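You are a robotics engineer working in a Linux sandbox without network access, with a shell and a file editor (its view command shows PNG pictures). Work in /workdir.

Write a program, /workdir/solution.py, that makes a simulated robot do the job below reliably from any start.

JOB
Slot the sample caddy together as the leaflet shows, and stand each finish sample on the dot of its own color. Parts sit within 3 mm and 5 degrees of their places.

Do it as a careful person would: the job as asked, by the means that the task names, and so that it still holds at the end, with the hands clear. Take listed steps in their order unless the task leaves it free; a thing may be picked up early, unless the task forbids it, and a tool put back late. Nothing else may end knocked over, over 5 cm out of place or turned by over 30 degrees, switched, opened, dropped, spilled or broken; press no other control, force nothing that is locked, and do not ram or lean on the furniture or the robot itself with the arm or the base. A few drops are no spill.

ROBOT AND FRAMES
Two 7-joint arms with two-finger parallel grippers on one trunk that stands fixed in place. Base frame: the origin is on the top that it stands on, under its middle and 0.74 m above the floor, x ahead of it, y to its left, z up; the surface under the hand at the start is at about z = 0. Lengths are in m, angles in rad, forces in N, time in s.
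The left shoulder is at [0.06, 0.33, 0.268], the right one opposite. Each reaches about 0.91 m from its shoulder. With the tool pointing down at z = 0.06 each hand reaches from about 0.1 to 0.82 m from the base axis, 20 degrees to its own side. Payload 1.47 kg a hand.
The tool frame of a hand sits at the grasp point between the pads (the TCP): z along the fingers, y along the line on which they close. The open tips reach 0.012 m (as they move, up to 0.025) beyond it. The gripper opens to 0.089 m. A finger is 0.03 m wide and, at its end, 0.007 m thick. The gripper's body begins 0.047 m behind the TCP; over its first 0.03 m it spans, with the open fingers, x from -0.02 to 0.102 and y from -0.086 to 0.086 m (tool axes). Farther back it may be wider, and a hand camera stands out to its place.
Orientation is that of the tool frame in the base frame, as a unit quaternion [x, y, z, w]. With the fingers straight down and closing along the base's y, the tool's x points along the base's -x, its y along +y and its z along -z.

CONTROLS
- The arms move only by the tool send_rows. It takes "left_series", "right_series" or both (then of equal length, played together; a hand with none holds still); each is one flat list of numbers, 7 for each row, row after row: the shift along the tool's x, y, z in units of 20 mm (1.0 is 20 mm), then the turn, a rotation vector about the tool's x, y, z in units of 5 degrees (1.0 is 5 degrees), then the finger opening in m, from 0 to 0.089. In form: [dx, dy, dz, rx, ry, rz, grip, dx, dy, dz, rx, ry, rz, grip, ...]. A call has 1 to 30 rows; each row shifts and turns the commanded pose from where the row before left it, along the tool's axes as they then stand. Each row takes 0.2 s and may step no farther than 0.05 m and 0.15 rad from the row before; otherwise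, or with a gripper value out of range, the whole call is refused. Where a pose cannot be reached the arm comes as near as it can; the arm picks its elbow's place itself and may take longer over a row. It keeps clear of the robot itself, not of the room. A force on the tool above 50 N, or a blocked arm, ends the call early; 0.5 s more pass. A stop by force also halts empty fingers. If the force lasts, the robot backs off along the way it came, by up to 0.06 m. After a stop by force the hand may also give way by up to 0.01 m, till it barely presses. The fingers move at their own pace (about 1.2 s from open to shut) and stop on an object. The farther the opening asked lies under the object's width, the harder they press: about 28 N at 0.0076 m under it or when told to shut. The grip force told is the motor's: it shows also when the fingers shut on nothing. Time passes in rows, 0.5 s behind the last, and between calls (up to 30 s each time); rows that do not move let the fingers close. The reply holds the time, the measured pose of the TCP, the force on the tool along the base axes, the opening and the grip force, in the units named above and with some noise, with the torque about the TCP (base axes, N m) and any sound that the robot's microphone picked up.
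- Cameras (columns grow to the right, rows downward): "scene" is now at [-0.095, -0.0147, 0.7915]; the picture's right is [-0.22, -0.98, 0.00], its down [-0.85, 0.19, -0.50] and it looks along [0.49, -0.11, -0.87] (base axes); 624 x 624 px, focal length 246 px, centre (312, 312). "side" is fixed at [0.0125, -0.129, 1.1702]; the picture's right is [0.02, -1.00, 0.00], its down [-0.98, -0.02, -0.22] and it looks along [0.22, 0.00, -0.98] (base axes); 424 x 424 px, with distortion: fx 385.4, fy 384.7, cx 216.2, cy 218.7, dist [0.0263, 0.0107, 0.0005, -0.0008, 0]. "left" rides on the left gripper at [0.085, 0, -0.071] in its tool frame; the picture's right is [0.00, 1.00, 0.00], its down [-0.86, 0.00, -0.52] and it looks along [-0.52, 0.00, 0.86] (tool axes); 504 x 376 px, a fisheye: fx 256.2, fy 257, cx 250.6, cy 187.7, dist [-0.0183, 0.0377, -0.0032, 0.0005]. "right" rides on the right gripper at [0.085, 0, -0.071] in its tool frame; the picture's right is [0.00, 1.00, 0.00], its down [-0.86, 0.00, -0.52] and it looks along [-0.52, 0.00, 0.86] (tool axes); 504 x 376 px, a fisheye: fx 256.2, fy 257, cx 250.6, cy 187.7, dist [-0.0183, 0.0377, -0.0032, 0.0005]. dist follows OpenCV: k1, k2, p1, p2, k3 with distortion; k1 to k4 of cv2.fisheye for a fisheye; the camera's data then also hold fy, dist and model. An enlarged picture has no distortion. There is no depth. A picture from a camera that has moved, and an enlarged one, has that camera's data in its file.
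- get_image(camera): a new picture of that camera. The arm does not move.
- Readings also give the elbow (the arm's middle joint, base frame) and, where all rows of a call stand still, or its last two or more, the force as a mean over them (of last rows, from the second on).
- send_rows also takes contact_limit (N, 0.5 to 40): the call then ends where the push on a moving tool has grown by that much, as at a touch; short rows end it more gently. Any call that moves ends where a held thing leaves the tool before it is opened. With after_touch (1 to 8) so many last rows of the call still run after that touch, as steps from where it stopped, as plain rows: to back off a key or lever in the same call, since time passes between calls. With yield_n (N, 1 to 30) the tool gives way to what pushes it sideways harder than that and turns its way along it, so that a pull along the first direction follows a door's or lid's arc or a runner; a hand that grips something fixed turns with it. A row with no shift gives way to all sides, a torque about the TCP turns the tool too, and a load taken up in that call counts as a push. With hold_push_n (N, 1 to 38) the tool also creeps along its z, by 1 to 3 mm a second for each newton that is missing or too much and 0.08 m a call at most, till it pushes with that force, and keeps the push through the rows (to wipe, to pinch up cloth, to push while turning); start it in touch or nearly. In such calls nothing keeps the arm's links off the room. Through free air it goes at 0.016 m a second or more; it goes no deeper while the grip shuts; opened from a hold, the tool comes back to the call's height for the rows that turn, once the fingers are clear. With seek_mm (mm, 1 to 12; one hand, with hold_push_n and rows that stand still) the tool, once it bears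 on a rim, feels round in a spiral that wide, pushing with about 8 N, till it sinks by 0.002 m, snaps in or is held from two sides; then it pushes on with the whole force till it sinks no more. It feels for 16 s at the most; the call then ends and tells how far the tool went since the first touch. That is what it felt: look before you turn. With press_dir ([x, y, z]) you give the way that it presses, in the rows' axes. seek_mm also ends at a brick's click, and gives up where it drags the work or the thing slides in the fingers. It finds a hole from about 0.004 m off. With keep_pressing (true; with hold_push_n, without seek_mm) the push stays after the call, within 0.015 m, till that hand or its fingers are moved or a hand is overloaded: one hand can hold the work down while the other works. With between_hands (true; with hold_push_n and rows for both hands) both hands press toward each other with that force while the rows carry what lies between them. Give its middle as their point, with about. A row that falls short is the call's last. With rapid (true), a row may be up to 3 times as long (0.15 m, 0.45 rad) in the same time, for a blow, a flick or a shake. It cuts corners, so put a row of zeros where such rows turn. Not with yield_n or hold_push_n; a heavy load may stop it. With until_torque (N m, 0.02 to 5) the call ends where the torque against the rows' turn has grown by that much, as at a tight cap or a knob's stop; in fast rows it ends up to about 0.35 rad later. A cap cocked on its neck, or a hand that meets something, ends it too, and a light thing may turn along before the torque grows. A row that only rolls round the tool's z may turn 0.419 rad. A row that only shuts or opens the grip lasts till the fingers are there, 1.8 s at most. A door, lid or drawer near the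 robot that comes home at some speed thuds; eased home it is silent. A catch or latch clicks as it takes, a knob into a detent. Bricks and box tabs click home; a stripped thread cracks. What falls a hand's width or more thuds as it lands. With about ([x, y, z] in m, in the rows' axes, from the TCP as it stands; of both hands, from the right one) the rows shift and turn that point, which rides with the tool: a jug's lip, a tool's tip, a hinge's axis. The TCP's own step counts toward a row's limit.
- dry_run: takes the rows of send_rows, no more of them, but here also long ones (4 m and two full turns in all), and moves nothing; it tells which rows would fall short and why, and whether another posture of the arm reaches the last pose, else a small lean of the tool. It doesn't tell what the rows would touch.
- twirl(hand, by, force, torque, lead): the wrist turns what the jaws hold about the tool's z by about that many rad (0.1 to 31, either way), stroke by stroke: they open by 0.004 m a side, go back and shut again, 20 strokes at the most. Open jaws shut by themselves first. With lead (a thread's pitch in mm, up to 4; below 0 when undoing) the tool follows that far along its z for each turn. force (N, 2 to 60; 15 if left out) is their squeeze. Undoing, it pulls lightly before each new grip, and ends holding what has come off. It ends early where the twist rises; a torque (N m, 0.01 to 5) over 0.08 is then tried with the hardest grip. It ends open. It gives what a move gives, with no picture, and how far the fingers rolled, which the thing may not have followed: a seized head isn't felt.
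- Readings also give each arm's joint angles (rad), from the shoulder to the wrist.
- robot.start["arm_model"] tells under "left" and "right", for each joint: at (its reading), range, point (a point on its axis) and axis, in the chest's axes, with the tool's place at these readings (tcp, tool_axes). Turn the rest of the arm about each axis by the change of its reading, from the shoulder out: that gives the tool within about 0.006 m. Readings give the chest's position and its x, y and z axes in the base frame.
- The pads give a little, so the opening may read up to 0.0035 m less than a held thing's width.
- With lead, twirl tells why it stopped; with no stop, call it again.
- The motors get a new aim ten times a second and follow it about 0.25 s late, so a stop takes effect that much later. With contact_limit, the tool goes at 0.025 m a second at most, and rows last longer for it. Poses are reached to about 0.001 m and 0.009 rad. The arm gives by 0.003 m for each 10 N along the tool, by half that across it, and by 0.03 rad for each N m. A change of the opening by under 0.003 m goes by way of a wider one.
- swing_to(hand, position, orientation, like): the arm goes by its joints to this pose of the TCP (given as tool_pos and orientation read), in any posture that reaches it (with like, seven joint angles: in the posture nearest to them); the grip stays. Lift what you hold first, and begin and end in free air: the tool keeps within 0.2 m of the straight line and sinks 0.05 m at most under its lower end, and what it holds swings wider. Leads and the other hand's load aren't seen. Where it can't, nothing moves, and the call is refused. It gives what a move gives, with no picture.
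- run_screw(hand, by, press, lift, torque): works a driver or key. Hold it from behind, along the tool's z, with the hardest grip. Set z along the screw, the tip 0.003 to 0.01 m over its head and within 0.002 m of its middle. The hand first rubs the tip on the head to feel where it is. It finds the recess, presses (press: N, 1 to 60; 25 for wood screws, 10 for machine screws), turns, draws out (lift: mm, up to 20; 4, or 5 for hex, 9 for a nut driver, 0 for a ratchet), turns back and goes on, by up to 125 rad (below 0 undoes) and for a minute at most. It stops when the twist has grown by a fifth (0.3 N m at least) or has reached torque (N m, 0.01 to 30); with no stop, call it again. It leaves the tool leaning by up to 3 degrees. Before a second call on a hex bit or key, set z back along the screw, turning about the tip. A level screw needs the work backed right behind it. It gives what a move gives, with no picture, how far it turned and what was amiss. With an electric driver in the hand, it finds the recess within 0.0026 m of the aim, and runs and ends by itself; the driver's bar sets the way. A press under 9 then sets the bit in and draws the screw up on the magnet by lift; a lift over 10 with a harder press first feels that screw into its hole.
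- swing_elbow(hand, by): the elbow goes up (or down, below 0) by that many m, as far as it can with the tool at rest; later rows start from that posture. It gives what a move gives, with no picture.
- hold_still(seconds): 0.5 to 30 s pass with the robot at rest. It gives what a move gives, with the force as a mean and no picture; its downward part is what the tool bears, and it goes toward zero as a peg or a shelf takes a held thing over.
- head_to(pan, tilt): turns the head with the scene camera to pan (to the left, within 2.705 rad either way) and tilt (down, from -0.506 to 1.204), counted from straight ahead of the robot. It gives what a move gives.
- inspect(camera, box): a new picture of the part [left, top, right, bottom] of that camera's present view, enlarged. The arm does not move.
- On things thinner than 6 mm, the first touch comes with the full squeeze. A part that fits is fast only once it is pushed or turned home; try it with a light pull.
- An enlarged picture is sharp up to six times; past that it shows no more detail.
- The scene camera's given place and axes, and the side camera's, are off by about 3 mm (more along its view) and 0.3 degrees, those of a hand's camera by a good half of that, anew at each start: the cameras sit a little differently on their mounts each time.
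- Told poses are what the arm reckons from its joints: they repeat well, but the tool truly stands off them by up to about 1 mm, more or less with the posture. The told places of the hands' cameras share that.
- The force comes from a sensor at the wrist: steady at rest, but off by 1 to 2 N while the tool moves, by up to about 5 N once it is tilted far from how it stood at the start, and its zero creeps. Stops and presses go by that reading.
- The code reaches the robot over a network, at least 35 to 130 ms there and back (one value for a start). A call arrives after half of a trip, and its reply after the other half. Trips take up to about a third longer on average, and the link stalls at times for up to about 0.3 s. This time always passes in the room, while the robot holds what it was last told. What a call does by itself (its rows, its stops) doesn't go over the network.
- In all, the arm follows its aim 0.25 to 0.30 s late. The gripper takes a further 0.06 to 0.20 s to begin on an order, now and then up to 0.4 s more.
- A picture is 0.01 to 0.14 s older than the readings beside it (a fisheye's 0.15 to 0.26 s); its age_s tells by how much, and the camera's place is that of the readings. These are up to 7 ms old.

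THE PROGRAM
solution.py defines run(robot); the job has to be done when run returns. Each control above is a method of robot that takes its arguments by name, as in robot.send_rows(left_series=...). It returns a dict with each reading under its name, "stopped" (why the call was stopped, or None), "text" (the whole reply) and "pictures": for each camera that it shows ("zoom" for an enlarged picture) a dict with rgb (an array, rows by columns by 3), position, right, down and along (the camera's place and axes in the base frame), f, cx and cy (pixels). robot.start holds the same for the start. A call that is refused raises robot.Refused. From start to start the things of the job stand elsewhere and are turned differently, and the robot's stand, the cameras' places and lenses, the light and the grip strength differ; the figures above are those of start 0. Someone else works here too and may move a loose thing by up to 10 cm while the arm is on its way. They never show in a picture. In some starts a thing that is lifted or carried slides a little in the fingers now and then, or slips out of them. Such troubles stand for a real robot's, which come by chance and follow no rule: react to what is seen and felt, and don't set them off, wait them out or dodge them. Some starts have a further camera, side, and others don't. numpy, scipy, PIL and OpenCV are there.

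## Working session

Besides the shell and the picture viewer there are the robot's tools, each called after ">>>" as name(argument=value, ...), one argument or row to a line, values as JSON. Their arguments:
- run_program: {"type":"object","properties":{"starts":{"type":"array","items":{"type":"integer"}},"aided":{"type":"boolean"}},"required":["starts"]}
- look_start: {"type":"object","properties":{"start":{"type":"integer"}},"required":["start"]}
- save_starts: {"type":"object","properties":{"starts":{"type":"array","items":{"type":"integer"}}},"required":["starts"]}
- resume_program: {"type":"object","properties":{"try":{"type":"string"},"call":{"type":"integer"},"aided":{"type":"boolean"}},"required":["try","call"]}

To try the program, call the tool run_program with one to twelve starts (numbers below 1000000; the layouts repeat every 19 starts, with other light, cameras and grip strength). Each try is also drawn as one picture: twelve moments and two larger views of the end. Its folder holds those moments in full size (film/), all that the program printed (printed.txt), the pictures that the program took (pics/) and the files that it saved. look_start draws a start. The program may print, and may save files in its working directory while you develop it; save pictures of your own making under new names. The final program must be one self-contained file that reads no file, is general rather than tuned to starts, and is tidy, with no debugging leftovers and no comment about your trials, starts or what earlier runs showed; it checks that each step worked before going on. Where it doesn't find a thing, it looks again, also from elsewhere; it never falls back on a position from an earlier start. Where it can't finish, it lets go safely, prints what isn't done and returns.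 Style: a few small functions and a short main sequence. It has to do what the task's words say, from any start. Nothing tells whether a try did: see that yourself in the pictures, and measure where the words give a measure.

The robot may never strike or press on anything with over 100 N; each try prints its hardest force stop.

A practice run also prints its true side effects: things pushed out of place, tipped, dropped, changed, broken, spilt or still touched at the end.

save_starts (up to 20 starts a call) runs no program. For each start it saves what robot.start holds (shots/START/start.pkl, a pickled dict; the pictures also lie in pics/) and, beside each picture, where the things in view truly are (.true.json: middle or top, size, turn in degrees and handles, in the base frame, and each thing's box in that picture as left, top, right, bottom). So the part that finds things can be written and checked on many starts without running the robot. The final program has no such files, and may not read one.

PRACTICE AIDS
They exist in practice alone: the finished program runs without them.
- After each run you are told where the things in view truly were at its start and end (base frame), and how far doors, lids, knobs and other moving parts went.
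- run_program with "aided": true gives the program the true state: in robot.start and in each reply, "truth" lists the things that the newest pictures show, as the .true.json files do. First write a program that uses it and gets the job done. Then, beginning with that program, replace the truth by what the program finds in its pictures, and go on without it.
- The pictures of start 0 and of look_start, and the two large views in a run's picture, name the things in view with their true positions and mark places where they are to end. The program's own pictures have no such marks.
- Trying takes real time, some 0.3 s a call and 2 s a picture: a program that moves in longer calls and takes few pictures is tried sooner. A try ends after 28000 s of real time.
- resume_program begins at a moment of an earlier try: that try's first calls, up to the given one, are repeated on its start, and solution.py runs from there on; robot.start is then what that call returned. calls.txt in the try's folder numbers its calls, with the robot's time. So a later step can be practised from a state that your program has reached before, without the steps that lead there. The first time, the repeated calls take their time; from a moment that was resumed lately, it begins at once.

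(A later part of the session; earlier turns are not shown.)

```bash
cd /workdir && cat src/p2_vision.py && cat src/p4_bench.py
```

```text
# ---------------------------------------------------------------- pictures

class Picture:
    """A picture with its camera's place and lens; `mount` corrects the told place."""

    def __init__(self, data, mount=np.eye(4)):
        self.data = data
        axes = np.array([data[name] for name in ("right", "down", "along")]).T
        self.T = pose(*data["position"], *Rotation.from_matrix(axes).as_rotvec()) @ mount
        self.size = np.array(data["rgb"].shape[1::-1])
        self.mat, self.screens = np.zeros(3), boxes()
        self.fisheye = data.get("model") == "fisheye"
        self.rgb = cv2.GaussianBlur(np.asarray(data["rgb"], np.float32) + 25, (0, 0), 0.6)

    @property
    def eye(self):
        return self.T[:3, 3]

    def project(self, points):
        data = self.data
        v = (points - self.eye) @ self.T[:3, :3]
        if self.fisheye:
            radius = np.maximum(np.hypot(v[..., 0], v[..., 1]), 1e-9)
            angle = np.arctan2(radius, v[..., 2])
            scale = angle * np.polyval([*data["dist"][::-1], 1], angle ** 2) / radius
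        else:
            scale = 1 / np.maximum(v[..., 2], 1e-6)
        return v[..., :2] * scale[..., None] * [data["f"], data.get("fy", data["f"])] + [data["cx"], data["cy"]]

    def shows(self, uv):
        inside = ((uv > 4) & (uv < self.size - 4)).all(-1)
        return inside & (norm(uv - self.size / 2, axis=-1) < 0.53 * self.size[0]) if self.fisheye else inside

    def sees(self, points, screens):
        """Which points lie in the picture and are not hidden by the boxes `screens`."""
        seen = self.shows(self.project(points))
        seen[seen] = ~screens.hide(self.eye, points[seen])
        return seen

    def colors(self, uv):
        """The colors at the pixel positions uv."""
        flat = np.clip(uv.reshape(-1, 2) - 0.5, -10, 9000).astype(np.float32)
        rows = np.resize(flat, (len(flat) // 1000 + 1, 1000, 2))
        values = cv2.remap(self.rgb, rows, None, cv2.INTER_LINEAR, borderMode=cv2.BORDER_REPLICATE)
        return values.reshape(-1, 3)[:len(flat)].reshape(uv.shape[:-1] + (3,))

    def tones(self, uv):
        return np.log(self.colors(uv))


# ---------------------------------------------------------------- fitting a shape to the edges in pictures

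NUDGE = 1e-5


def facing(picture, edges):
    """Which edges are turned to the camera, and which of them are marks or part of the outline."""
    view = unit(picture.eye - edges[..., 0, :])
    along, first, second = (np.einsum("...i,...i", edges[..., k, :], view) for k in (1, 2, 3))
    bend = np.einsum("...i,...i", edges[..., 2, :], edges[..., 3, :])
    front = (np.maximum(first, second) > 0) & (abs(along) < 0.985)
    outline = front & ((first * second < 0) | (bend > 0.9999))
    return outline | (front & (bend < 0.9)), outline


def front_edges(picture, shape, T):
    """The edges of a shape at T that it does not itself hide from the camera."""
    edges = moved(shape.edges, T)
    keep, _ = facing(picture, edges)
    for solid in shape.solids:
        keep[keep] = ~solid.hides(T, picture.eye, edges[keep, 0])
    return shape.edges[keep]


def in_view(picture, screens, edges, T):
    return edges[picture.sees(apply(T, edges[:, 0]), screens)]


def edge_pixels(picture, edges, T):
    """Where the edges lie in the picture, their normals there, and the pixels per m."""
    points = apply(T, edges[:, 0])
    uv = picture.project(points)
    tangent = unit(picture.project(apply(T, edges[:, 0] + 0.1 * MM * edges[:, 1])) - uv)
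    return uv, tangent[..., ::-1] * [1, -1], picture.data["f"] / norm(points - picture.eye, axis=-1)


def nearest_edges(picture, uv, normal, reach):
    """Along each normal, the offset (px) of the best color step within `reach` px, and its strength."""
    half = int(np.ceil(reach.max())) + 2
    steps = np.arange(-half, half + 1)
    across = uv[:, None] + normal[:, None] * steps[:, None]
    profile = np.mean([picture.colors(across + k * normal[:, None, ::-1] * [1, -1]) for k in (-1, 0, 1)], 0)
    strength = norm(np.gradient(profile, axis=1) / profile.mean(1, keepdims=True), axis=-1)
    peaks = (strength >= np.roll(strength, 1, 1)) & (strength > np.roll(strength, -1, 1))
    peaks &= abs(steps) <= reach[:, None]
    best = np.argmax(peaks * np.sqrt(strength) * (1 - 0.6 * (steps / reach[:, None]) ** 2), 1).clip(1, 2 * half - 1)
    rows = np.arange(len(uv))
    before, at, after = (strength[rows, best + k] for k in (-1, 0, 1))
    return steps[best] + 0.5 * (before - after) / np.minimum(before - 2 * at + after, -1e-9), at * peaks[rows, best]


def doubt(x=0.0, y=0.0, z=0.0, rx=0.0, ry=0.0, rz=0.0):
    """Likely errors of a pose, given in mm and degrees."""
    return np.maximum([x * MM, y * MM, z * MM, rx * DEG, ry * DEG, rz * DEG], 1e-6)


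def level_doubt(T, shift, turn, slack=0):
    """Likely errors of a thing that rests at T: a shift along the bench, a turn about the vertical, and little else."""
    vertical = abs(T[2, :3]) > 0.7
    return doubt(*np.where(vertical, 1.5 * slack, shift), *np.where(vertical, turn, slack))


@dataclass
class Fit:
    """A fitted pose. Of its outline, the part `shown` is in view, and of that, `share` was found."""
    T: np.ndarray
    share: float = 0.0
    shown: float = 0.0
    closeness: float = 0.0
    mount: np.ndarray = None

    @property
    def score(self):
        return self.share * min(1, self.shown / 0.5)


def misses(picture, edges, poses, reach):
    """How far (px) the picture's edges lie from those at the first pose, the slopes toward the others, and weights."""
    uv, normal, scale = edge_pixels(picture, edges, poses[0])
    pixels = np.maximum(reach * scale, 2.0)
    miss, strength = nearest_edges(picture, uv, normal, pixels)
    slope = ((picture.project(apply(poses[1:], edges[:, 0])) - uv) * normal).sum(-1).T / NUDGE
    return miss, slope, np.clip(strength / 0.03 - 0.7, 0, 1) / (1 + (2.5 * miss / pixels) ** 2)


def refine(views, shape, T, spread, reach, mount_spread=None):
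    """Fit the pose T to the edges in views (picture, screens), looking `reach` m to either side.

    The first view counts as it is and the others may be off a little; with `mount_spread`, all are off alike."""
    shared = mount_spread is not None
    spread = np.r_[spread, mount_spread if shared else doubt(), np.tile(doubt(0.5, 0.5, 0.5), len(views) - 1)]
    columns = [np.r_[:6, np.arange(6, 12) + (0 if shared else 6 * k)] for k in range(len(views))]
    change, nudges = np.zeros(len(spread)), np.vstack([np.zeros(12), NUDGE * np.eye(12)])
    for step, reach in enumerate(np.geomspace(reach, 0.3 * MM, 8)):
        poses = [picture.T @ inv(picture.T @ pose(*(change[own] + nudges).T[6:])) @ T @ pose(*(change[own] + nudges).T[:6])
                 for (picture, _), own in zip(views, columns)]
        if step % 4 == 0:
            front = [front_edges(picture, shape, at[0]) for (picture, _), at in zip(views, poses)]
            visible = [in_view(*view, edges, at[0]) for view, edges, at in zip(views, front, poses)]
        if sum(map(len, visible)) < 20:
            return Fit(T)
        stiffness, pull, weights = np.diag(spread ** -2), -change / spread ** 2, []
        for (picture, _), edges, at, own in zip(views, visible, poses, columns):
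            if len(edges):
                miss, slope, weight = misses(picture, edges, at, reach)
                stiffness[np.ix_(own, own)] += slope.T * weight @ slope
                pull[own] += slope.T * weight @ miss
                weights += list(weight)
        change += np.linalg.solve(stiffness, pull)
    outline, whole = (np.concatenate([facing(view[0], moved(edges, at[0]))[1] for view, edges, at in zip(views, some, poses)])
                      for some in (visible, front))
    share = np.sum(np.array(weights)[outline] > 0.35) / (1 + outline.sum())
    return Fit(T @ pose(*change[:6]), share, outline.sum() / (1 + whole.sum()), np.mean(weights), pose(*change[6:12]))


def edge_scores(picture, edges, poses, blur):
    """For each pose, how well the edges that face the camera lie on color steps, from 0 to 1."""
    scores = []
    for stack in np.array_split(poses, 1 + len(poses) * len(edges) // 200000):
        uv, normal, scale = edge_pixels(picture, edges, stack)
        gap = normal * np.maximum(blur * scale, 1.2)[..., None]
        step = norm(picture.tones(uv + gap) - picture.tones(uv - gap), axis=-1)
        counted, _ = facing(picture, moved(edges, stack))
        scores.append((np.tanh(step / 0.25) * picture.shows(uv) * counted).sum(-1) / (1 + counted.sum(-1)))
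    return np.concatenate(scores)


def locate(views, shape, poses, blur, spread):
    """Score the poses, which lie close together, refine the best few, and return the best fit."""
    middle, scores, fits = poses[len(poses) // 2], np.zeros(len(poses)), []
    for picture, screens in views:
        edges = in_view(picture, screens, front_edges(picture, shape, middle), middle)
        if len(edges):
            scores += len(edges) * edge_scores(picture, edges[::1 + len(edges) // 150], poses, blur)
    corners = apply(poses, core(shape, 1))
    for _ in range(4):
        best = np.argmax(scores)
        fits.append(refine(views, shape, poses[best], spread, max(2 * blur, 2 * MM)))
        scores[abs(corners - corners[best]).max((1, 2)) < max(2.5 * blur, 3 * MM)] = -1
    return max(fits, key=lambda fit: fit.closeness)


def track(views, shape, T, poses, spread):
    """Fit a thing at T; unless that fits well, or about as well as any, find it among the poses."""
    fit = refine(views, shape, T, spread, 2 * MM)
    if fit.share > 0.88:
        return fit
    other = locate(views, shape, poses, 1.2 * MM, spread)
    return other if other.closeness > 1.1 * fit.closeness else fit

# ---------------------------------------------------------------- finding the bench, the base and the parts

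LEAFLET_LEAN = 30 * DEG


def lattice(x0, x1, y0, y1, step, z=0.0):
    return np.stack(np.broadcast_arrays(np.arange(x0, x1, step)[:, None], np.arange(y0, y1, step), z), -1)


def commonest_tone(picture, points, screens):
    """The color that most of the points in view have."""
    points = points.reshape(-1, 3)
    tones = picture.tones(picture.project(points[picture.sees(points, screens)]))
    tones = tones[::1 + len(tones) // 300]
    hues = tones - tones.mean(1, keepdims=True)
    alike = norm(hues[:, None] - hues, axis=-1) < 0.05
    return np.median(tones[alike[np.argmax(alike.sum(1))]], 0) if len(tones) else np.zeros(3)


def tint(picture, points):
    """The colors at the points, taken against the mat's: free of the camera's cast and exposure."""
    return picture.tones(picture.project(points)) - picture.mat


def off_mat(picture, points):
    change = tint(picture, points)
    light = change.mean(-1)
    return (norm(change - light[..., None], axis=-1) > 0.085) | (light < -0.7) | (light > 0.5)


def find_bench(picture, screens):
    """The mat's pose, points all over it, and boxes for the walls around it and for the leaflet on it."""
    cells = lattice(-0.4, 1.2, -1.2, 1.2, 0.004)
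    mat = picture.sees(cells.reshape(-1, 3), POST).reshape(cells.shape[:2]) & ~off_mat(picture, cells)
    pieces, _ = ndimage.label(ndimage.binary_opening(mat, np.ones((11, 11))))
    points = cells[(pieces > 0) & (np.bincount(pieces.ravel())[pieces] > 800)]
    if len(points) < 10000:
        raise Failed("the bench is not in view")
    middle, size, angle = cv2.minAreaRect(points[:, :2].astype(np.float32))
    T, (x, y) = pose(*middle, rz=((angle + 45) % 90 - 45) * DEG), np.sort(size) / 2
    cells = lattice(-x, x, -y, y, 0.004)
    points = apply(T, cells.reshape(-1, 3))
    covered = (off_mat(picture, points) & picture.sees(points, screens)).reshape(cells.shape[:2])
    pieces, _ = ndimage.label(ndimage.binary_opening(covered, np.ones((25, 25))))
    walls = boxes(*np.array([(x + 0.005, 2, -2, 2, 0, 2), (-2, 2, y + 0.005, 2, 0, 2), (-2, 2, -2, -y - 0.005, 0, 0.25)]) / MM)
    for piece in set(pieces[-5]) - {0}:
        foot = int(np.median(np.argmax(pieces == piece, 0)[pieces[-5] == piece]))
        edge = cells[foot + 5, pieces[foot + 5] == piece, 1] / MM
        walls += boxes((-8, 300, edge.min() - 5, edge.max() + 5, -50, 315)).at(pose(cells[foot, 0, 0], ry=LEAFLET_LEAN))
    return T, points.reshape(cells.shape), walls.at(T)


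def find_base(picture, screens, bench, ground):
    """The light, warm board of the base's size, fitted to its outline, slots and dots."""
    cells = ground + [0, 0, BASE_TOP]
    color = tint(picture, cells)
    wood = ((color[..., 0] - color[..., 2] > 0.55) & (color.mean(-1) > 0)).astype(np.float32)
    patch, turns, scores = lattice(-0.18, 0.181, -0.18, 0.181, 0.004), np.arange(-90, 90, 3) * DEG, []
    for turn in turns:
        beyond = (abs(apply(pose(rz=-turn), patch)[..., :2]) - BASE.boxes.size[0, :2]).max(-1)
        scores.append(cv2.filter2D(wood, -1, np.where(beyond < 0, 1.0, -1.0 * (beyond < 0.02))))
    turn, row, column = np.unravel_index(np.argmax(scores), np.shape(scores))
    poses = (pose(*cells[row, column], rz=heading(bench) + turns[turn])
             @ grid(x=(0.008, 0.002), y=(0.008, 0.002), rz=(3 * DEG, DEG)))
    return locate([(picture, screens)], BASE, poses, 3 * MM, doubt(5, 5, 0, 0, 0, 2))


def disc_color(picture, screens, T):
    """The color of a level disc at T, a dot or the top of a sample; NaN unless all of it is in view."""
    points = apply(T, lattice(-0.01, 0.011, -0.01, 0.011, 0.004).reshape(-1, 3))
    return np.median(tint(picture, points), 0) if picture.sees(points, screens).all() else np.full(3, np.nan)


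def clip_attitude(picture, screens, clip):
    """A clip's pose as its upper face tells it: plain when upright, one notch on its side, a cross upside down."""
    sides = clip.top @ pose(rz=np.angle(((clip.T[0, :3] + 1j * clip.T[1, :3]) ** 4).sum()) / 4 + np.arange(4) * np.pi / 2)
    points = apply(sides, lattice(0.005, 0.0085, -0.007, 0.0075, 0.001).reshape(-1, 3))
    if not picture.sees(points.reshape(-1, 3), screens).all():
        return clip.T
    strips = tint(picture, points).reshape(4, 4, 15, 3)
    notched = norm(strips[:, :, 6:9].mean(2) - strips[:, :, [0, 14]].mean(2), axis=-1).max(1) > 0.28
    attitude = [pose(), ON_SIDE[CLIP], pose(z=0.022, ry=np.pi)][min(notched.sum(), 2)]
    return pose(z=-clip.top[2, 3]) @ sides[notched.argmax()] @ attitude


def is_gone(picture, screens, thing):
    """Whether the picture shows mat where the thing should be."""
    points = apply(thing.T, core(thing.shape, 0.5))
    return np.mean(picture.sees(points, screens) & ~off_mat(picture, points)) > 0.7


def stands_out(picture, screens, shape, T):
    """Whether there is mostly mat around a thing at T, as far as known things do not hide it."""
    edges = moved(shape.edges, T)
    middle = apply(T, core(shape, 0))[0]
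    outline = edges[facing(picture, edges)[1], 0]
    ring = outline + unit(outline - middle) * 0.012
    ring = ring[picture.sees(on_bench(picture, ring), screens)]
    return np.sum(~off_mat(picture, ring)) >= 0.45 * len(ring)


def on_bench(picture, points):
    """Where the rays to the points meet the bench."""
    return picture.eye + (points - picture.eye) * picture.eye[2] / (picture.eye[2] - points[:, 2:])


def search(picture, screens, shape, rests, ground):
    """A few fits of the shape, in one of the attitudes `rests`, to what is neither mat nor known."""
    inner = core(shape, 0.6)
    middle = apply(rests[0], inner).mean(0)
    spots = ground.reshape(-1, 3) + middle
    spots = spots[picture.shows(picture.project(spots)) & off_mat(picture, spots)]
    spots = spots[picture.sees(on_bench(picture, spots), screens) & picture.sees(spots, screens)]
    poses, fits = (pose(*(spots - middle).T)[:, None] @ rests).reshape(-1, 4, 4), []
    poses = poses[off_mat(picture, apply(poses, inner)).mean(1) > 0.85]
    if len(poses):
        scores = edge_scores(picture, shape.edges[::1 + len(shape.edges) // 400], poses, 2.5 * MM)
        while len(fits) < 4 and scores.max() > 0:
            T = poses[np.argmax(scores)]
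            scores[apart(poses, T) < 0.012] = -1
            fits.append(refine([(picture, screens)], shape, T, level_doubt(T, 4, 8 if shape in ON_SIDE else 1), 4 * MM))
    return sorted(fits, key=lambda fit: -fit.score)
```

```bash
cd /workdir && cat src/p5_cell.py && cat log.py && cat t_plan.py && cat fake.py && cat build.py && cat ed.py && cat dev.py && cat lg.sh
```

```text
# ---------------------------------------------------------------- the work place and what is known of it

REST = np.array([1.45, 0.1, -1.2, 1.0, 0.0, 0.9])
HOVER, TRAVEL = 0.17, 0.145
DOWN = pose(ry=np.pi)
RESTS = [(SAMPLE, pose()[None]), (SAMPLE, pose(rz=np.arange(0, 180, 15) * DEG) @ ON_SIDE[SAMPLE]),
         (CLIP, pose(rz=np.arange(0, 90, 15) * DEG))]


def floor(height):
    return boxes((-2000, 2000, -2000, 2000, -500, height / MM))


class Cell:
    """The two arms, the room around them, the caddy and the loose things on the bench."""

    def __init__(self, robot):
        self.robot = robot
        self.arms = [Arm(robot, hand) for hand in ("left", "right")]
        self.out = list(self.arms)
        self.walls, self.ground = boxes(), lattice(0, 0.5, -0.35, 0.35, 0.004)
        self.caddy, self.racks, self.loose = [], {}, []
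        self.scene_mount, self.setbacks = np.eye(4), 0

    @property
    def base(self):
        return self.caddy[0]

    def things(self, but=None):
        return joined([thing.boxes for thing in self.caddy + self.loose if thing is not but] + list(self.racks.values()))

    def count(self, shape):
        return sum(thing.shape is shape for thing in self.loose)

    def other(self, arm):
        return self.arms[arm is self.arms[0]]

    def room(self, arm, parked=True):
        """What the arm has to keep clear of, apart from the bench and the things on it."""
        other = self.other(arm)
        return self.walls + POST + other.boxes_at(np.r_[REST, other.q[6]] if parked else other.q)

    def obstacles(self, arm, but):
        return self.room(arm).grown(8 * MM) + floor(0) + self.things(but)

    def built(self):
        """The base and what is in it, as one shape."""
        solids = [solid.at(inv(self.base.T) @ thing.T) for thing in self.caddy for solid in thing.shape.solids]
        return Shape("caddy", solids, BASE.boxes, 3 * MM, marks=BASE.marks)

    # moving about

    def go(self, arm, q, height=TRAVEL):
        for posture in arm.route(q, self.room(arm, parked=False) + floor(TRAVEL), height):
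            arm.swing(posture)

    def park(self, arm, **height):
        if arm in self.out:
            self.go(arm, np.r_[REST, arm.q[6]], **height)
            self.out.remove(arm)

    def travel(self, arm, q):
        self.park(self.other(arm))
        self.out = [arm]
        self.go(arm, q)

    # looking

    def picture(self, data, mount=np.eye(4)):
        picture = Picture(data, mount)
        picture.screens = self.walls + POST + joined(arm.boxes_at(arm.q, loaded=False) for arm in self.arms)
        picture.mat = commonest_tone(picture, self.ground[::5, ::5], picture.screens + self.things())
        return picture

    def look(self, arm):
        arm.call("hold_still", seconds=0.5)
        return self.picture(self.robot.get_image(camera=arm.hand)["pictures"][arm.hand], arm.mount)

    def zoom(self, T):
        """An enlarged picture of the place T by the scene camera."""
        middle = np.clip(self.scene.project(T[:3, 3]), 60, self.scene.size - 60).astype(int)
        reply = self.robot.inspect(camera="scene", box=np.r_[middle - 60, middle + 60].tolist())
        return self.picture(reply["pictures"]["zoom"], self.scene_mount)

    def view(self, picture, but=None):
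        return picture, picture.screens + self.things(but)

    def find_room(self):
        """Find the bench and its walls, take the arms out of the way, and look again for all of it and the base."""
        self.caddy, self.racks, self.loose = [], {}, []
        for _ in range(2):
            self.walls = boxes()
            self.scene = self.picture(self.robot.get_image(camera="scene")["pictures"]["scene"])
            self.bench, self.ground, self.walls = find_bench(self.scene, self.scene.screens)
            for arm in self.arms:
                self.park(arm, height=min(0.24, arm.tool[2, 3] - 0.04))
        base = find_base(self.scene, self.scene.screens, self.bench, self.ground)
        if base.score < 0.4:
            raise Failed("the base is not in view")
        self.caddy = [Thing(BASE, base.T)]

    def calibrate(self, arm):
        """Look at the base from all sides: that tells its pose and how the hand camera sits on its mount."""
        base, pictures = self.base, []
        above = base.T @ pose(z=0.24, rz=np.arange(8) * np.pi / 4) @ DOWN
        q, cost = arm.postures_for(above[:, None], arm.hand_boxes(arm.gap), self.room(arm))
        if np.isinf(cost.min()):
            raise Failed(f"the {arm.hand} hand cannot get over the base")
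        for roll in np.linspace(-2.4, 2.4, 4) * np.sign(-arm.q[6] or 1):
            self.travel(arm, np.r_[q[cost.argmin(), :6], roll])
            pictures.append(self.look(arm))
        views = [self.view(picture, but=base) for picture in pictures]
        near = base.T @ grid(x=(0.018, 0.003), y=(0.018, 0.003))
        seen = np.array([locate([view], BASE, near, 2 * MM, doubt(5, 5, 0, 0, 0, 1)).T for view in views])
        errors = seen[:, :3, 3].mean(0) - seen[:, :3, 3]
        rough = pose(*np.mean([error @ picture.T[:3, :3] for error, picture in zip(errors, pictures)], 0))
        for picture in pictures:
            picture.T = picture.T @ rough
        fit = refine(views, BASE, pose(*errors[0]) @ seen[0], doubt(5, 5, 0, 0, 0, 1), 3 * MM, doubt(2, 2, 2, 0.2, 0.2, 0.2))
        if fit.score < 0.75:
            raise Failed(f"the {arm.hand} hand camera does not see the base")
        base.T, arm.mount = fit.T, arm.mount @ rough @ fit.mount
        for picture in pictures:
            picture.T = picture.T @ fit.mount
        return pictures

    def calibrate_scene(self, picture):
        """From its picture of the base, whose pose is known, tell how the scene camera sits on its mount."""
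        fit = refine([self.view(picture, but=self.base)], BASE, self.base.T, doubt(), 12 * MM, doubt(3, 3, 4, 0.3, 0.3, 0.3))
        if fit.score < 0.5:
            raise Failed("the scene camera does not see the base")
        self.scene_mount = self.scene_mount @ fit.mount

    def caddy_view(self, picture):
        held = joined(arm.load.boxes.at(arm.tool) for arm in self.arms if arm.load)
        return picture, picture.screens + held + joined(thing.boxes for thing in self.loose)

    def follow_caddy(self, picture):
        """Fit the caddy in a picture and note where it has been pushed to. Returns the pose as that picture has it."""
        T, shape, view = self.base.T, self.built(), self.caddy_view(picture)
        near = T @ grid(x=(0.008, 0.002), y=(0.008, 0.002), rz=(3 * DEG, DEG))
        fit = track([view], shape, T, near, doubt(2, 2, 0.5, 0.2, 0.2, 1))
        if fit.share < 0.65:
            rests = pose(z=BASE_TOP, rz=heading(T) + np.arange(-30, 31, 3) * DEG)
            fits = search(*view, shape, rests, self.ground[norm(self.ground - T[:3, 3], axis=-1) < 0.12])
            fit = max([fit] + fits, key=lambda fit: fit.score)
        if fit.score < 0.55:
            raise Failed("the caddy is not seen well")
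        for thing in self.caddy:
            thing.T = pose(*fit.T[:2, 3], BASE_TOP, rz=heading(fit.T)) @ inv(T) @ thing.T
        return fit.T

    def look_twice(self, arm, T):
        """Pictures of the place T by a hand camera and the scene camera, made to agree on the caddy, and its pose."""
        picture, close_up = self.look(arm), self.zoom(T)
        base = self.follow_caddy(picture) if apart(pose(*T[:2, 3]), self.base.T) < 0.13 else self.base.T
        fit = refine([self.caddy_view(close_up)], self.built(), base, doubt(), 4 * MM, doubt(2, 2, 1, 0.05, 0.05, 0.1))
        if fit.share > 0.6:
            close_up.T = close_up.T @ fit.mount
        return [picture, close_up], base

    def find_racks(self, pictures):
        """Look for the racks that are not known yet; the boards in them become loose things."""
        for shape, boards in RACKS:
            if shape not in self.racks:
                rests = pose(rz=heading(self.bench) + np.arange(4) * np.pi / 2)
                fits = (fit for picture in pictures for fit in search(*self.view(picture), shape, rests, self.ground))
                if fit := next((fit for fit in fits if fit.share > 0.68 and fit.shown > 0.7), None):
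                    T = refine([self.view(picture) for picture in pictures], shape, fit.T, doubt(2, 2, 0, 0, 0, 1), 2 * MM).T
                    self.racks[shape] = shape.boxes[:1].at(T)
                    self.loose += [Thing(board.shape, T @ board.T) for board in boards]

    def scan(self, picture):
        """Bring the list of samples and clips up to date with a picture."""
        self.loose = [thing for thing in self.loose if not is_gone(*self.view(picture, but=thing), thing)]
        for thing in self.loose:
            thing.colors.append(disc_color(*self.view(picture, but=thing), thing.top))
        near = self.ground[norm(self.ground - picture.eye, axis=-1) < 0.6]
        for shape, rests in RESTS:
            while self.count(shape) < 12:
                view = picture, picture.screens + self.things().grown(3 * MM)
                found = [Thing(shape, fit.T) for fit in search(*view, shape, rests, near)
                         if fit.share > 0.7 and fit.shown > 0.7 and stands_out(*view, shape, fit.T)]
                found = [thing for thing in found if np.isfinite(disc_color(*view, thing.top)).all()]
                if not found:
                    break
                found[0].colors.append(disc_color(*view, found[0].top))
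                self.loose.append(found[0])

    def in_sight(self, picture, screens, spots):
        """Which spots of the bench are near enough and wholly in view, with room for a thing on them."""
        seen = norm(spots - picture.eye, axis=1) < 0.55
        for offset in ((0, 0, 0.02), (0, 0, 0.08), (0.02, 0, 0), (-0.02, 0, 0), (0, 0.02, 0), (0, -0.02, 0)):
            seen[seen] = picture.sees(spots[seen] + offset, screens)
        return seen

    def lookouts(self, spots):
        """Arms and postures to look from, first those whose camera sees the most of the spots."""
        options = []
        for arm in self.arms:
            q, screens = RANDOM.permutation(arm.pool[arm.pool_tools[:, 2, 3] < 0.42])[:250], self.room(arm) + self.things()
            for posture in q[arm.room_left(q, self.room(arm) + floor(TRAVEL), TRAVEL) > 0.04]:
                count = self.in_sight(arm.sight(posture), screens + arm.boxes_at(posture), spots).sum()
                options.append((count / (6 + norm(posture - arm.q) + 3 * (arm not in self.out)), arm, posture))
        return [option[1:] for option in sorted(options, key=lambda option: -option[0])]

    def look_at(self, spots):
        for arm, posture in self.lookouts(spots)[:6]:
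            with suppress(Failed):
                self.travel(arm, posture)
                return self.look(arm)
        raise Failed("no arm gets to where it could look")

    def survey(self, done, pictures=()):
        """Look over the bench from one place after another until `done` is true."""
        spots = self.ground[7:-7:5, 7:-7:5].reshape(-1, 3)
        pictures, unseen = list(pictures), spots
        for _ in range(30):
            if done():
                return
            picture = pictures.pop() if pictures else self.look_at(unseen)
            self.find_racks([picture])
            self.scan(picture)
            seen = self.in_sight(*self.view(picture), unseen)
            unseen = unseen[~seen] if pictures or 0 < seen.mean() < 1 else spots
        raise Failed("not all parts are found")


# ---- development logging
import time, pickle
np.set_printoptions(suppress=True, precision=2, linewidth=220)
K6 = np.array([1e3] * 3 + [180 / np.pi] * 3)
NCALL = [0]
LOG = []
TRUTH = {}
def say(*a):
    LOG.append(f"{time.process_time():.0f} #{NCALL[0]} " + " ".join(str(x) for x in a))
    open("log.txt", "a").write(LOG[-1] + "\n")
class Spy:
    def __init__(s, robot): s.robot, s.start, s.Refused = robot, robot.start, robot.Refused
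    def __getattr__(s, name):
        def f(**k):
            r = getattr(s.robot, name)(**k); NCALL[0] += 1
            for t in r.get("truth") or []: TRUTH[t["name"], tuple(t["centre"])] = t
            if name in ("send_rows", "swing_to"):
                h = k.get("hand") or ("left" if "left_series" in k else "right")
                extra = [l for l in r["text"].split("\n") if not l.startswith(("left_", "right_", "left joints", "right joints", "clock", "chest", "head", "truth", "stopped"))]
                say("   ", name, h, r["clock"], np.array(r[h + "_tool_pos"]) * 1e3, "F", r[h + "_ft_force"], "gap", r[h + "_finger_gap"], r[h + "_finger_force"],
                    {a: b for a, b in k.items() if not a.endswith("series") and a not in ("hand", "position", "orientation", "like")} or "", (r["stopped"] or "").replace("the force on the tool changed by as much as was asked; the commanded pose now lies on the row's line, as far along as the tool got", "touch"), " | ".join(extra)[:300])
            elif name in ("get_image", "inspect"): say("    picture", k["camera"])
            return r
        return f
def wrap(owner, name, show):
    old = owner[name] if isinstance(owner, dict) else getattr(owner, name)
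    def new(*a, **k):
        try: out = old(*a, **k)
        except Failed as e:
            say(name, "FAILED", e); raise
        m = show(out, *a, **k)
        if m is not None: say(name, m)
        return out
    if isinstance(owner, dict): owner[name] = new
    else: setattr(owner, name, new)
def fitstr(f): return f"{vector(f.T) * K6} share {f.share:.2f} shown {f.shown:.2f}"
wrap(globals(), "search", lambda f, p, s, shape, *a: f"{shape.name} {fitstr(f[0])}" if f and f[0].share > 0.4 else None)
def dump(p, cell, *a):
    pickle.dump(dict(data=p.data, T=p.T, mat=p.mat, screens=(p.screens.T, p.screens.size), caddy=[(t.shape.name, t.T) for t in cell.caddy],
                     loose=[(t.shape.name, t.T, list(t.colors)) for t in cell.loose], racks={s.name: (b.T, b.size) for s, b in cell.racks.items()},
                     bench=getattr(cell, "bench", None), ground=cell.ground[[0, -1]][:, [0, -1]], walls=(cell.walls.T, cell.walls.size),
                     load={a.hand: a.load and (a.load.shape.name, a.load.T) for a in cell.arms}, tools={a.hand: a.tool for a in cell.arms}, q={a.hand: a.q for a in cell.arms}), open(f"look_{NCALL[0]:04d}.pkl", "wb"))
wrap(Cell, "picture", dump)
wrap(globals(), "is_gone", lambda g, p, s, t: f"{t.shape.name} {t.T[:3, 3] * 1e3}" if g else None)
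wrap(Cell, "calibrate", lambda o, c, a: f"{a.hand} base {vector(c.caddy[0].T) * K6} mount {vector(a.mount) * K6}")
wrap(globals(), "take", lambda o, c, t, w: None)
_take = take
def take(c, t, w):
    say(f"plan {t.shape.name} at {(vector(t.T) * K6)[[0, 1, 2, 5]]} arm {w.arm.hand} grip {vector(w.grip @ inv(DOWN)) * K6} q {w.posture} cost {w.cost:.0f}", (t.color, np.isfinite(t.colors).all(1).sum()) if t.shape is SAMPLE else "")
    return _take(c, t, w)
_refine = refine
def refine(views, shape, T, *a):
    f = _refine(views, shape, T, *a)
    import sys
    who = sys._getframe(1).f_code.co_name
    if who not in ("search", "locate"): say("  refine", who, shape.name, fitstr(f), f"close {f.closeness:.2f} moved", vector(inv(T) @ f.T) * K6)
    return f
wrap(globals(), "locate", lambda f, v, shape, poses, *a: f"{shape.name} {fitstr(f)} close {f.closeness:.2f} moved {vector(inv(poses[len(poses) // 2]) @ f.T) * K6}")
wrap(globals(), "line_up", lambda T, c, arm, goal: f"tool off home {vector(inv(T) @ arm.tool) * K6} lag {vector(inv(arm.aim) @ arm.tool) * K6}")
wrap(globals(), "lower", lambda ok, arm, home: f"{ok} off {(arm.tool - home)[:3, 3] * 1e3}")
wrap(globals(), "is_seated", lambda ok, *a: f"{ok}")
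for _n in ("put", "put_back"): wrap(globals(), _n, lambda *a: "done")
wrap(globals(), "next_move", lambda m, c, things, seats: None if m[2] is seats else "RELAY FAILED-like")
_between = between_pads
def between_pads(T):
    import sys
    f = sys._getframe(1)
    if f.f_code.co_name == "measure_held" and corners_apart(f.f_locals["shape"], _between(T), f.f_locals["held"]) > 3 * MM: say("SLID (FAILED-like)", f.f_locals["shape"].name, vector(inv(f.f_locals["held"]) @ _between(T)) * K6)
    return _between(T)
wrap(Cell, "survey", lambda *a: None)
wrap(Cell, "calibrate_scene", lambda o, c, p: f"{vector(c.scene_mount) * K6}")
wrap(globals(), "prepare", lambda o, c, places: "\n" + "\n".join([f"{t.shape.name} {(vector(t.T) * K6)[[0, 1, 5]]} {t.color if t.shape is SAMPLE else ''}" for t in c.loose] + [f"dot {p.color}" for p in places[11:]]))
NAMED = {k: v for k, v in list(globals().items()) if isinstance(v, Shape) or isinstance(v, type) and v.__module__ == Shape.__module__}
NAMED.update({f"rack{i}": r[0] for i, r in enumerate(RACKS)})
class Packer(pickle.Pickler):
    def persistent_id(s, o):
        if isinstance(o, Spy): return "robot"
        if isinstance(o, (Shape, type)): return next((k for k, v in NAMED.items() if v is o), None)
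class Unpacker(pickle.Unpickler):
    def persistent_load(s, k): return NAMED[k]
_fill = fill
def fill(c, places):
    say("=====", 17 - len(places), places[0].shape.name)
    Packer(open(f"state_{17 - len(places):02d}_{NCALL[0]}.pkl", "wb")).dump((c, places))
    return _fill(c, places)
RESUME = None
_run = run
def run(robot):
    if RESUME:
        global Cell, leaflet_places, prepare
        NAMED["robot"] = Spy(robot)
        cell, places = Unpacker(open(RESUME, "rb")).load()
        NCALL[0] = int(RESUME[:-4].split("_")[-1])
        Cell, leaflet_places, prepare = (lambda r: cell), (lambda: places), (lambda *a: None)
    _run(Spy(robot))
    print("calls", NCALL, "cpu", round(time.process_time()), *sorted({l for l in LOG if "FAILED" in l}, key=lambda l: int(l.split()[1][1:]))[:12], sep="\n")
import build,time,fake,sys
from dev import *
S=build.module();MM=S.MM
FALL=sys.argv[1]=='fall';rng=np.random.default_rng(int(sys.argv[2]))
_route=S.Arm.route
def route(a,goal,obstacles,height):
    try: return _route(a,goal,obstacles,height)
    except S.Failed:
        ends=np.array([a.q,goal]);hand=a.hand_boxes(a.gap,a.load);pl=hand.at(a.tool_at(ends))
        print('ROUTE',a.hand,'load',bool(a.load),*ends,'clear',a.clearance(ends,hand,obstacles)*1e3,'hand',pl.gap(obstacles)*1e3,'low',pl.lowest()*1e3,'tools',*a.tool_at(ends)[:,:3,3]*1e3,*a.tool_at(ends)[:,:3,2],'line',a.room_left(np.linspace(*ends,12),obstacles,height)*1e3);raise
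S.Arm.route=route
def fall(c,t):
    att=S.ON_SIDE[t.shape] if t.shape is S.SAMPLE or rng.random()<0.7 else S.pose(z=0.022,ry=np.pi)
    obst=c.things(but=t)+c.room(c.arms[0])+c.room(c.arms[1])+c.arms[0].balls[c.arms[0].link<1]+c.arms[1].balls[c.arms[1].link<1]
    for _ in range(50):
        a,yaw=rng.uniform(0,2*np.pi,2)
        if t.shape is S.SAMPLE and rng.random()<0.6: yaw=a+np.pi/2
        d=np.linspace(0,rng.uniform(0.03,0.16),60)
        Ts=S.pose(t.T[0,3]+d*np.cos(a),t.T[1,3]+d*np.sin(a),rz=yaw)@att
        g=t.shape.boxes.at(Ts).gap(obst)
        if g[0]>0:
            k=np.argmax(g<0)-1 if (g<0).any() else -1
            t.T=Ts[k];return g[k]
for i in map(int,sys.argv[3:]):
    c=fake.cell_for(S,i);t0=time.time();line=f'{i}: '
    w=c.walls;c.walls=c.start_walls
    try:
        for a in c.arms: c.park(a,height=min(0.24,a.tool[2,3]-0.04))
    except S.Failed as e: line+=f'PARK {e} '
    c.walls=w
    order=['grey','brown','black','white','yellow','red']
    def carry(c,way):
        global line
        t=way.thing;arm=way.arm;g=[n for n,x in enumerate(S.HANDLING[t.shape].grips) if x is way.grip][0]
        c.travel(arm,way.posture);arm.load=S.Thing(t.shape,S.inv(way.grip.T))
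        try:
            w2=S.best_way(c,arm,t,c.base.T@way.seats,S.replace(way.grip,opening=way.grip.release));c.travel(arm,w2.posture)
        finally: arm.load=None
        t.T=w2.T
        line+=f' {t.shape.name.split()[-1][0]}{arm.hand[0].upper()}{g}({way.cost:.0f})'
    for k,p in enumerate(S.leaflet_places()):
        shape=p.shape;goals=p.T@shape.turns
        ts=[t for t in c.loose if t.shape is shape and (shape is not S.SAMPLE or t.colors[0]==order[k-11])]
        if ts and FALL and shape in S.BOARDS: c.loose.remove(ts[0])
        elif ts:
            if FALL:
                ts=ts[:1];g=fall(c,ts[0]);line+=f'\n   {shape.name} {ts[0].middle[:2]*1e3} up {ts[0].T[2,2]:.0f} gap {g*1e3:.0f}:'
            t=ts[0]
            try:
                for _ in range(5):
                    way=S.next_way(c,ts,goals);carry(c,way)
                    if way.seats is goals: t=way.thing;break
                    line+='>' if way.thing in ts else '>other>'
                else: line+=' [LOOP]'
            except S.Failed as e: line+=f' [{shape.name} {t.T[:2,3]} {e}]'
            c.loose.remove(t)
        c.caddy.append(S.Thing(shape,c.base.T@goals[S.RANDOM.integers(shape.symmetry)]))
    print(line,f'{time.time()-t0:.0f}s swings',sum(getattr(a,'swings',0) for a in c.arms),flush=True)
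"""A cell built from a saved start and its true places, with a robot that only keeps its joint angles."""
import pickle,numpy as np
from truth import truth
def cell_for(S,i):
    class R:
        Refused=ValueError
    r=R();r.start=pickle.load(open(f'/workdir/shots/{i}/start.pkl','rb'))
    c=S.Cell(r);p=c.picture(r.start['pictures']['scene'])
    c.bench,c.ground,c.walls=S.find_bench(p,p.screens)
    T=truth(i);yaw=-0.1047
    TR=[S.pose(*np.mean([t['centre'][:2] for t in T if t['name'] in n],0),rz=yaw) for n in (['short divider'],['long side','handle panel'])]
    base=TR[0]@S.pose(0,-0.2455,0.02)
    c.caddy=[S.Thing(S.BASE,base)]
    c.start_walls=c.walls
    c.walls=c.walls[:3]+S.boxes((-8,300,-217,217,-50,315)).at(base@S.pose(0.219,0,-0.02,ry=S.LEAFLET_LEAN))
    for (shape,boards),t in zip(S.RACKS,TR):
        c.racks[shape]=shape.boxes[:1].at(t);c.loose+=[S.Thing(b.shape,t@b.T) for b in boards]
    for t in T:
        sh=S.CLIP if 'clip' in t['name'] else S.SAMPLE if 'sample' in t['name'] else None
        if sh: c.loose.append(S.Thing(sh,S.pose(*t['centre'][:2],rz=np.radians(t['yaw'])),[t['name'].split()[0]]))
    for a in c.arms:
        a.reading=dict(a.reading)
        def swing(q,a=a): a.reading[f'{a.hand}_joint angles']=list(q);a.aim=a.tool_at(np.array(q));a.swings=getattr(a,'swings',0)+1
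        a.swing=swing
    return c
def places(S):
    MM=S.MM
    return ([(S.DIVIDER,S.pose(0,y*MM)) for y in S.SLOTS_Y]+[(S.LONG_SIDE,S.pose(x*MM,rz=np.pi/2)) for x in S.SIDES_X]+[(S.HANDLE,S.pose(rz=np.pi/2))]
      +[(S.CLIP,S.pose(x*MM,y*MM,38*MM)) for x in S.SIDES_X for y in (96,-96)]+[(S.SAMPLE,S.pose(x*MM,y*MM)) for x,y in S.DOTS])
import glob,sys
def text(extra=None,upto=9):
    s=''.join(open(f).read() for f in sorted(glob.glob('/workdir/src/p[0-9]*.py')) if int(f.split('/p')[-1][0])<=upto)
    return s+(open(extra).read() if extra else '')
def module(upto=9,extra=None):
    import types
    open('/workdir/view/_S.py','w').write(text(extra,upto))
    m=types.ModuleType('S');sys.modules['S']=m
    exec(compile(text(extra,upto),'/workdir/view/_S.py','exec'),m.__dict__);return m
if __name__=='__main__':
    open('/workdir/solution.py','w').write(text(sys.argv[1] if len(sys.argv)>1 else None).rstrip('\n')+'\n')
def sub(path, old, new, count=1):
    s=open(path).read()
    assert s.count(old)>=1,(path,old)
    open(path,'w').write(s.replace(old,new,count))
def between(path, a, b, new):
    s=open(path).read()
    i=s.index(a); j=s.index(b,i) if b else len(s)
    open(path,'w').write(s[:i]+new+s[j:])
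import glob
P1,P2,P3,P4,P5,P6,P7=(sorted(glob.glob('/workdir/src/p%d_*.py'%k))[0] for k in range(1,8))
import json,pickle,glob,numpy as np,cv2
from PIL import Image
np.set_printoptions(suppress=True,precision=2,linewidth=200)
K6=np.array([1e3]*3+[180/np.pi]*3)
def load(path):
    if path.endswith('.pkl'):
        d=pickle.load(open(path,'rb'))
        return list(d['pictures'].values())[0] if 'pictures' in d else d
    d=json.load(open(path[:-4]+'.json'));d={k:(np.array(v) if isinstance(v,list) else v) for k,v in d.items()}
    d['rgb']=np.array(Image.open(path))[...,:3];return d
def shapes(S): return {s.name:s for s in (S.DIVIDER,S.LONG_SIDE,S.HANDLE,S.CLIP,S.SAMPLE,S.BASE,S.RACKS[0][0],S.RACKS[1][0])}
def look(S,path):
    """(picture, cell) as they were when that picture was taken"""
    d=pickle.load(open(path,'rb'));p=S.Picture(d['data']);p.T=d['T'];p.mat=d['mat'];p.screens=S.Boxes(*d['screens'])
    c=S.Cell.__new__(S.Cell);N=shapes(S)
    c.caddy=[S.Thing(N[n],T) for n,T in d['caddy']];c.loose=[S.Thing(N[n],T,col) for n,T,col in d['loose']]
    c.racks={N[n]:S.Boxes(*b) for n,b in d['racks'].items()};c.bench=d['bench'];c.walls=S.Boxes(*d['walls'])
    g=d['ground'];n=int(round(np.linalg.norm(g[1,0]-g[0,0])/0.004))+1;m=int(round(np.linalg.norm(g[0,1]-g[0,0])/0.004))+1
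    c.ground=g[0,0]+np.linspace(0,1,n)[:,None,None]*(g[1,0]-g[0,0])+np.linspace(0,1,m)[None,:,None]*(g[0,1]-g[0,0])
    c.d=d
    return p,c
def overlay(S,pic,items,sc=2):
    im=cv2.resize(np.asarray(pic.data['rgb'],np.uint8),None,fx=sc,fy=sc,interpolation=cv2.INTER_CUBIC)
    im=((im/255.)**0.75*255).astype(np.uint8)
    for shape,T,screens in items:
        e=S.in_view(pic,screens,S.front_edges(pic,shape,T),T)
        if not len(e): continue
        uv,n,s=S.edge_pixels(pic,e,T);px=np.maximum(0.0003*s,2.0);m,st=S.nearest_edges(pic,uv,n,px)
        ok=np.clip(st/0.03-0.7,0,1)/(1+(m/(0.4*px))**2)>0.35
        for (u,v),o in zip(uv*sc-0.5,ok): cv2.circle(im,(int(u*16),int(v*16)),12,(0,255,0) if o else (255,0,0),-1,cv2.LINE_AA,4)
    return im
def sheet(ims,name,cols=2):
    h=max(i.shape[0] for i in ims);w=max(i.shape[1] for i in ims)
    ims=[np.pad(i,((0,h-i.shape[0]),(0,w-i.shape[1]),(0,0))) for i in ims]
    while len(ims)%cols: ims.append(ims[0]*0)
    Image.fromarray(np.vstack([np.hstack(ims[k:k+cols]) for k in range(0,len(ims),cols)])).save(name)
def state(S,path):
    N={k:v for k,v in vars(S).items() if isinstance(v,(S.Shape,type))};N.update({f"rack{i}":r[0] for i,r in enumerate(S.RACKS)});N['robot']=None
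    class U(pickle.Unpickler):
        def persistent_load(s,k): return N[k]
    return U(open(path,'rb')).load()
#!/bin/bash
# lg.sh RUN FROM TO [WIDTH]
L=$(ls -d /workdir/runs/$1*/ | head -1)log.txt
awk -v a=$2 -v b=$3 '{n=substr($2,2)+0; if($2 ~ /^#/ && n>=a && n<=b) print}' $L | grep -v "picture " | sed -e "s/'press_dir': \[[^]]*\]//" -e 's/  */ /g' | cut -d' ' -f2- | cut -c1-${4:-190}
```

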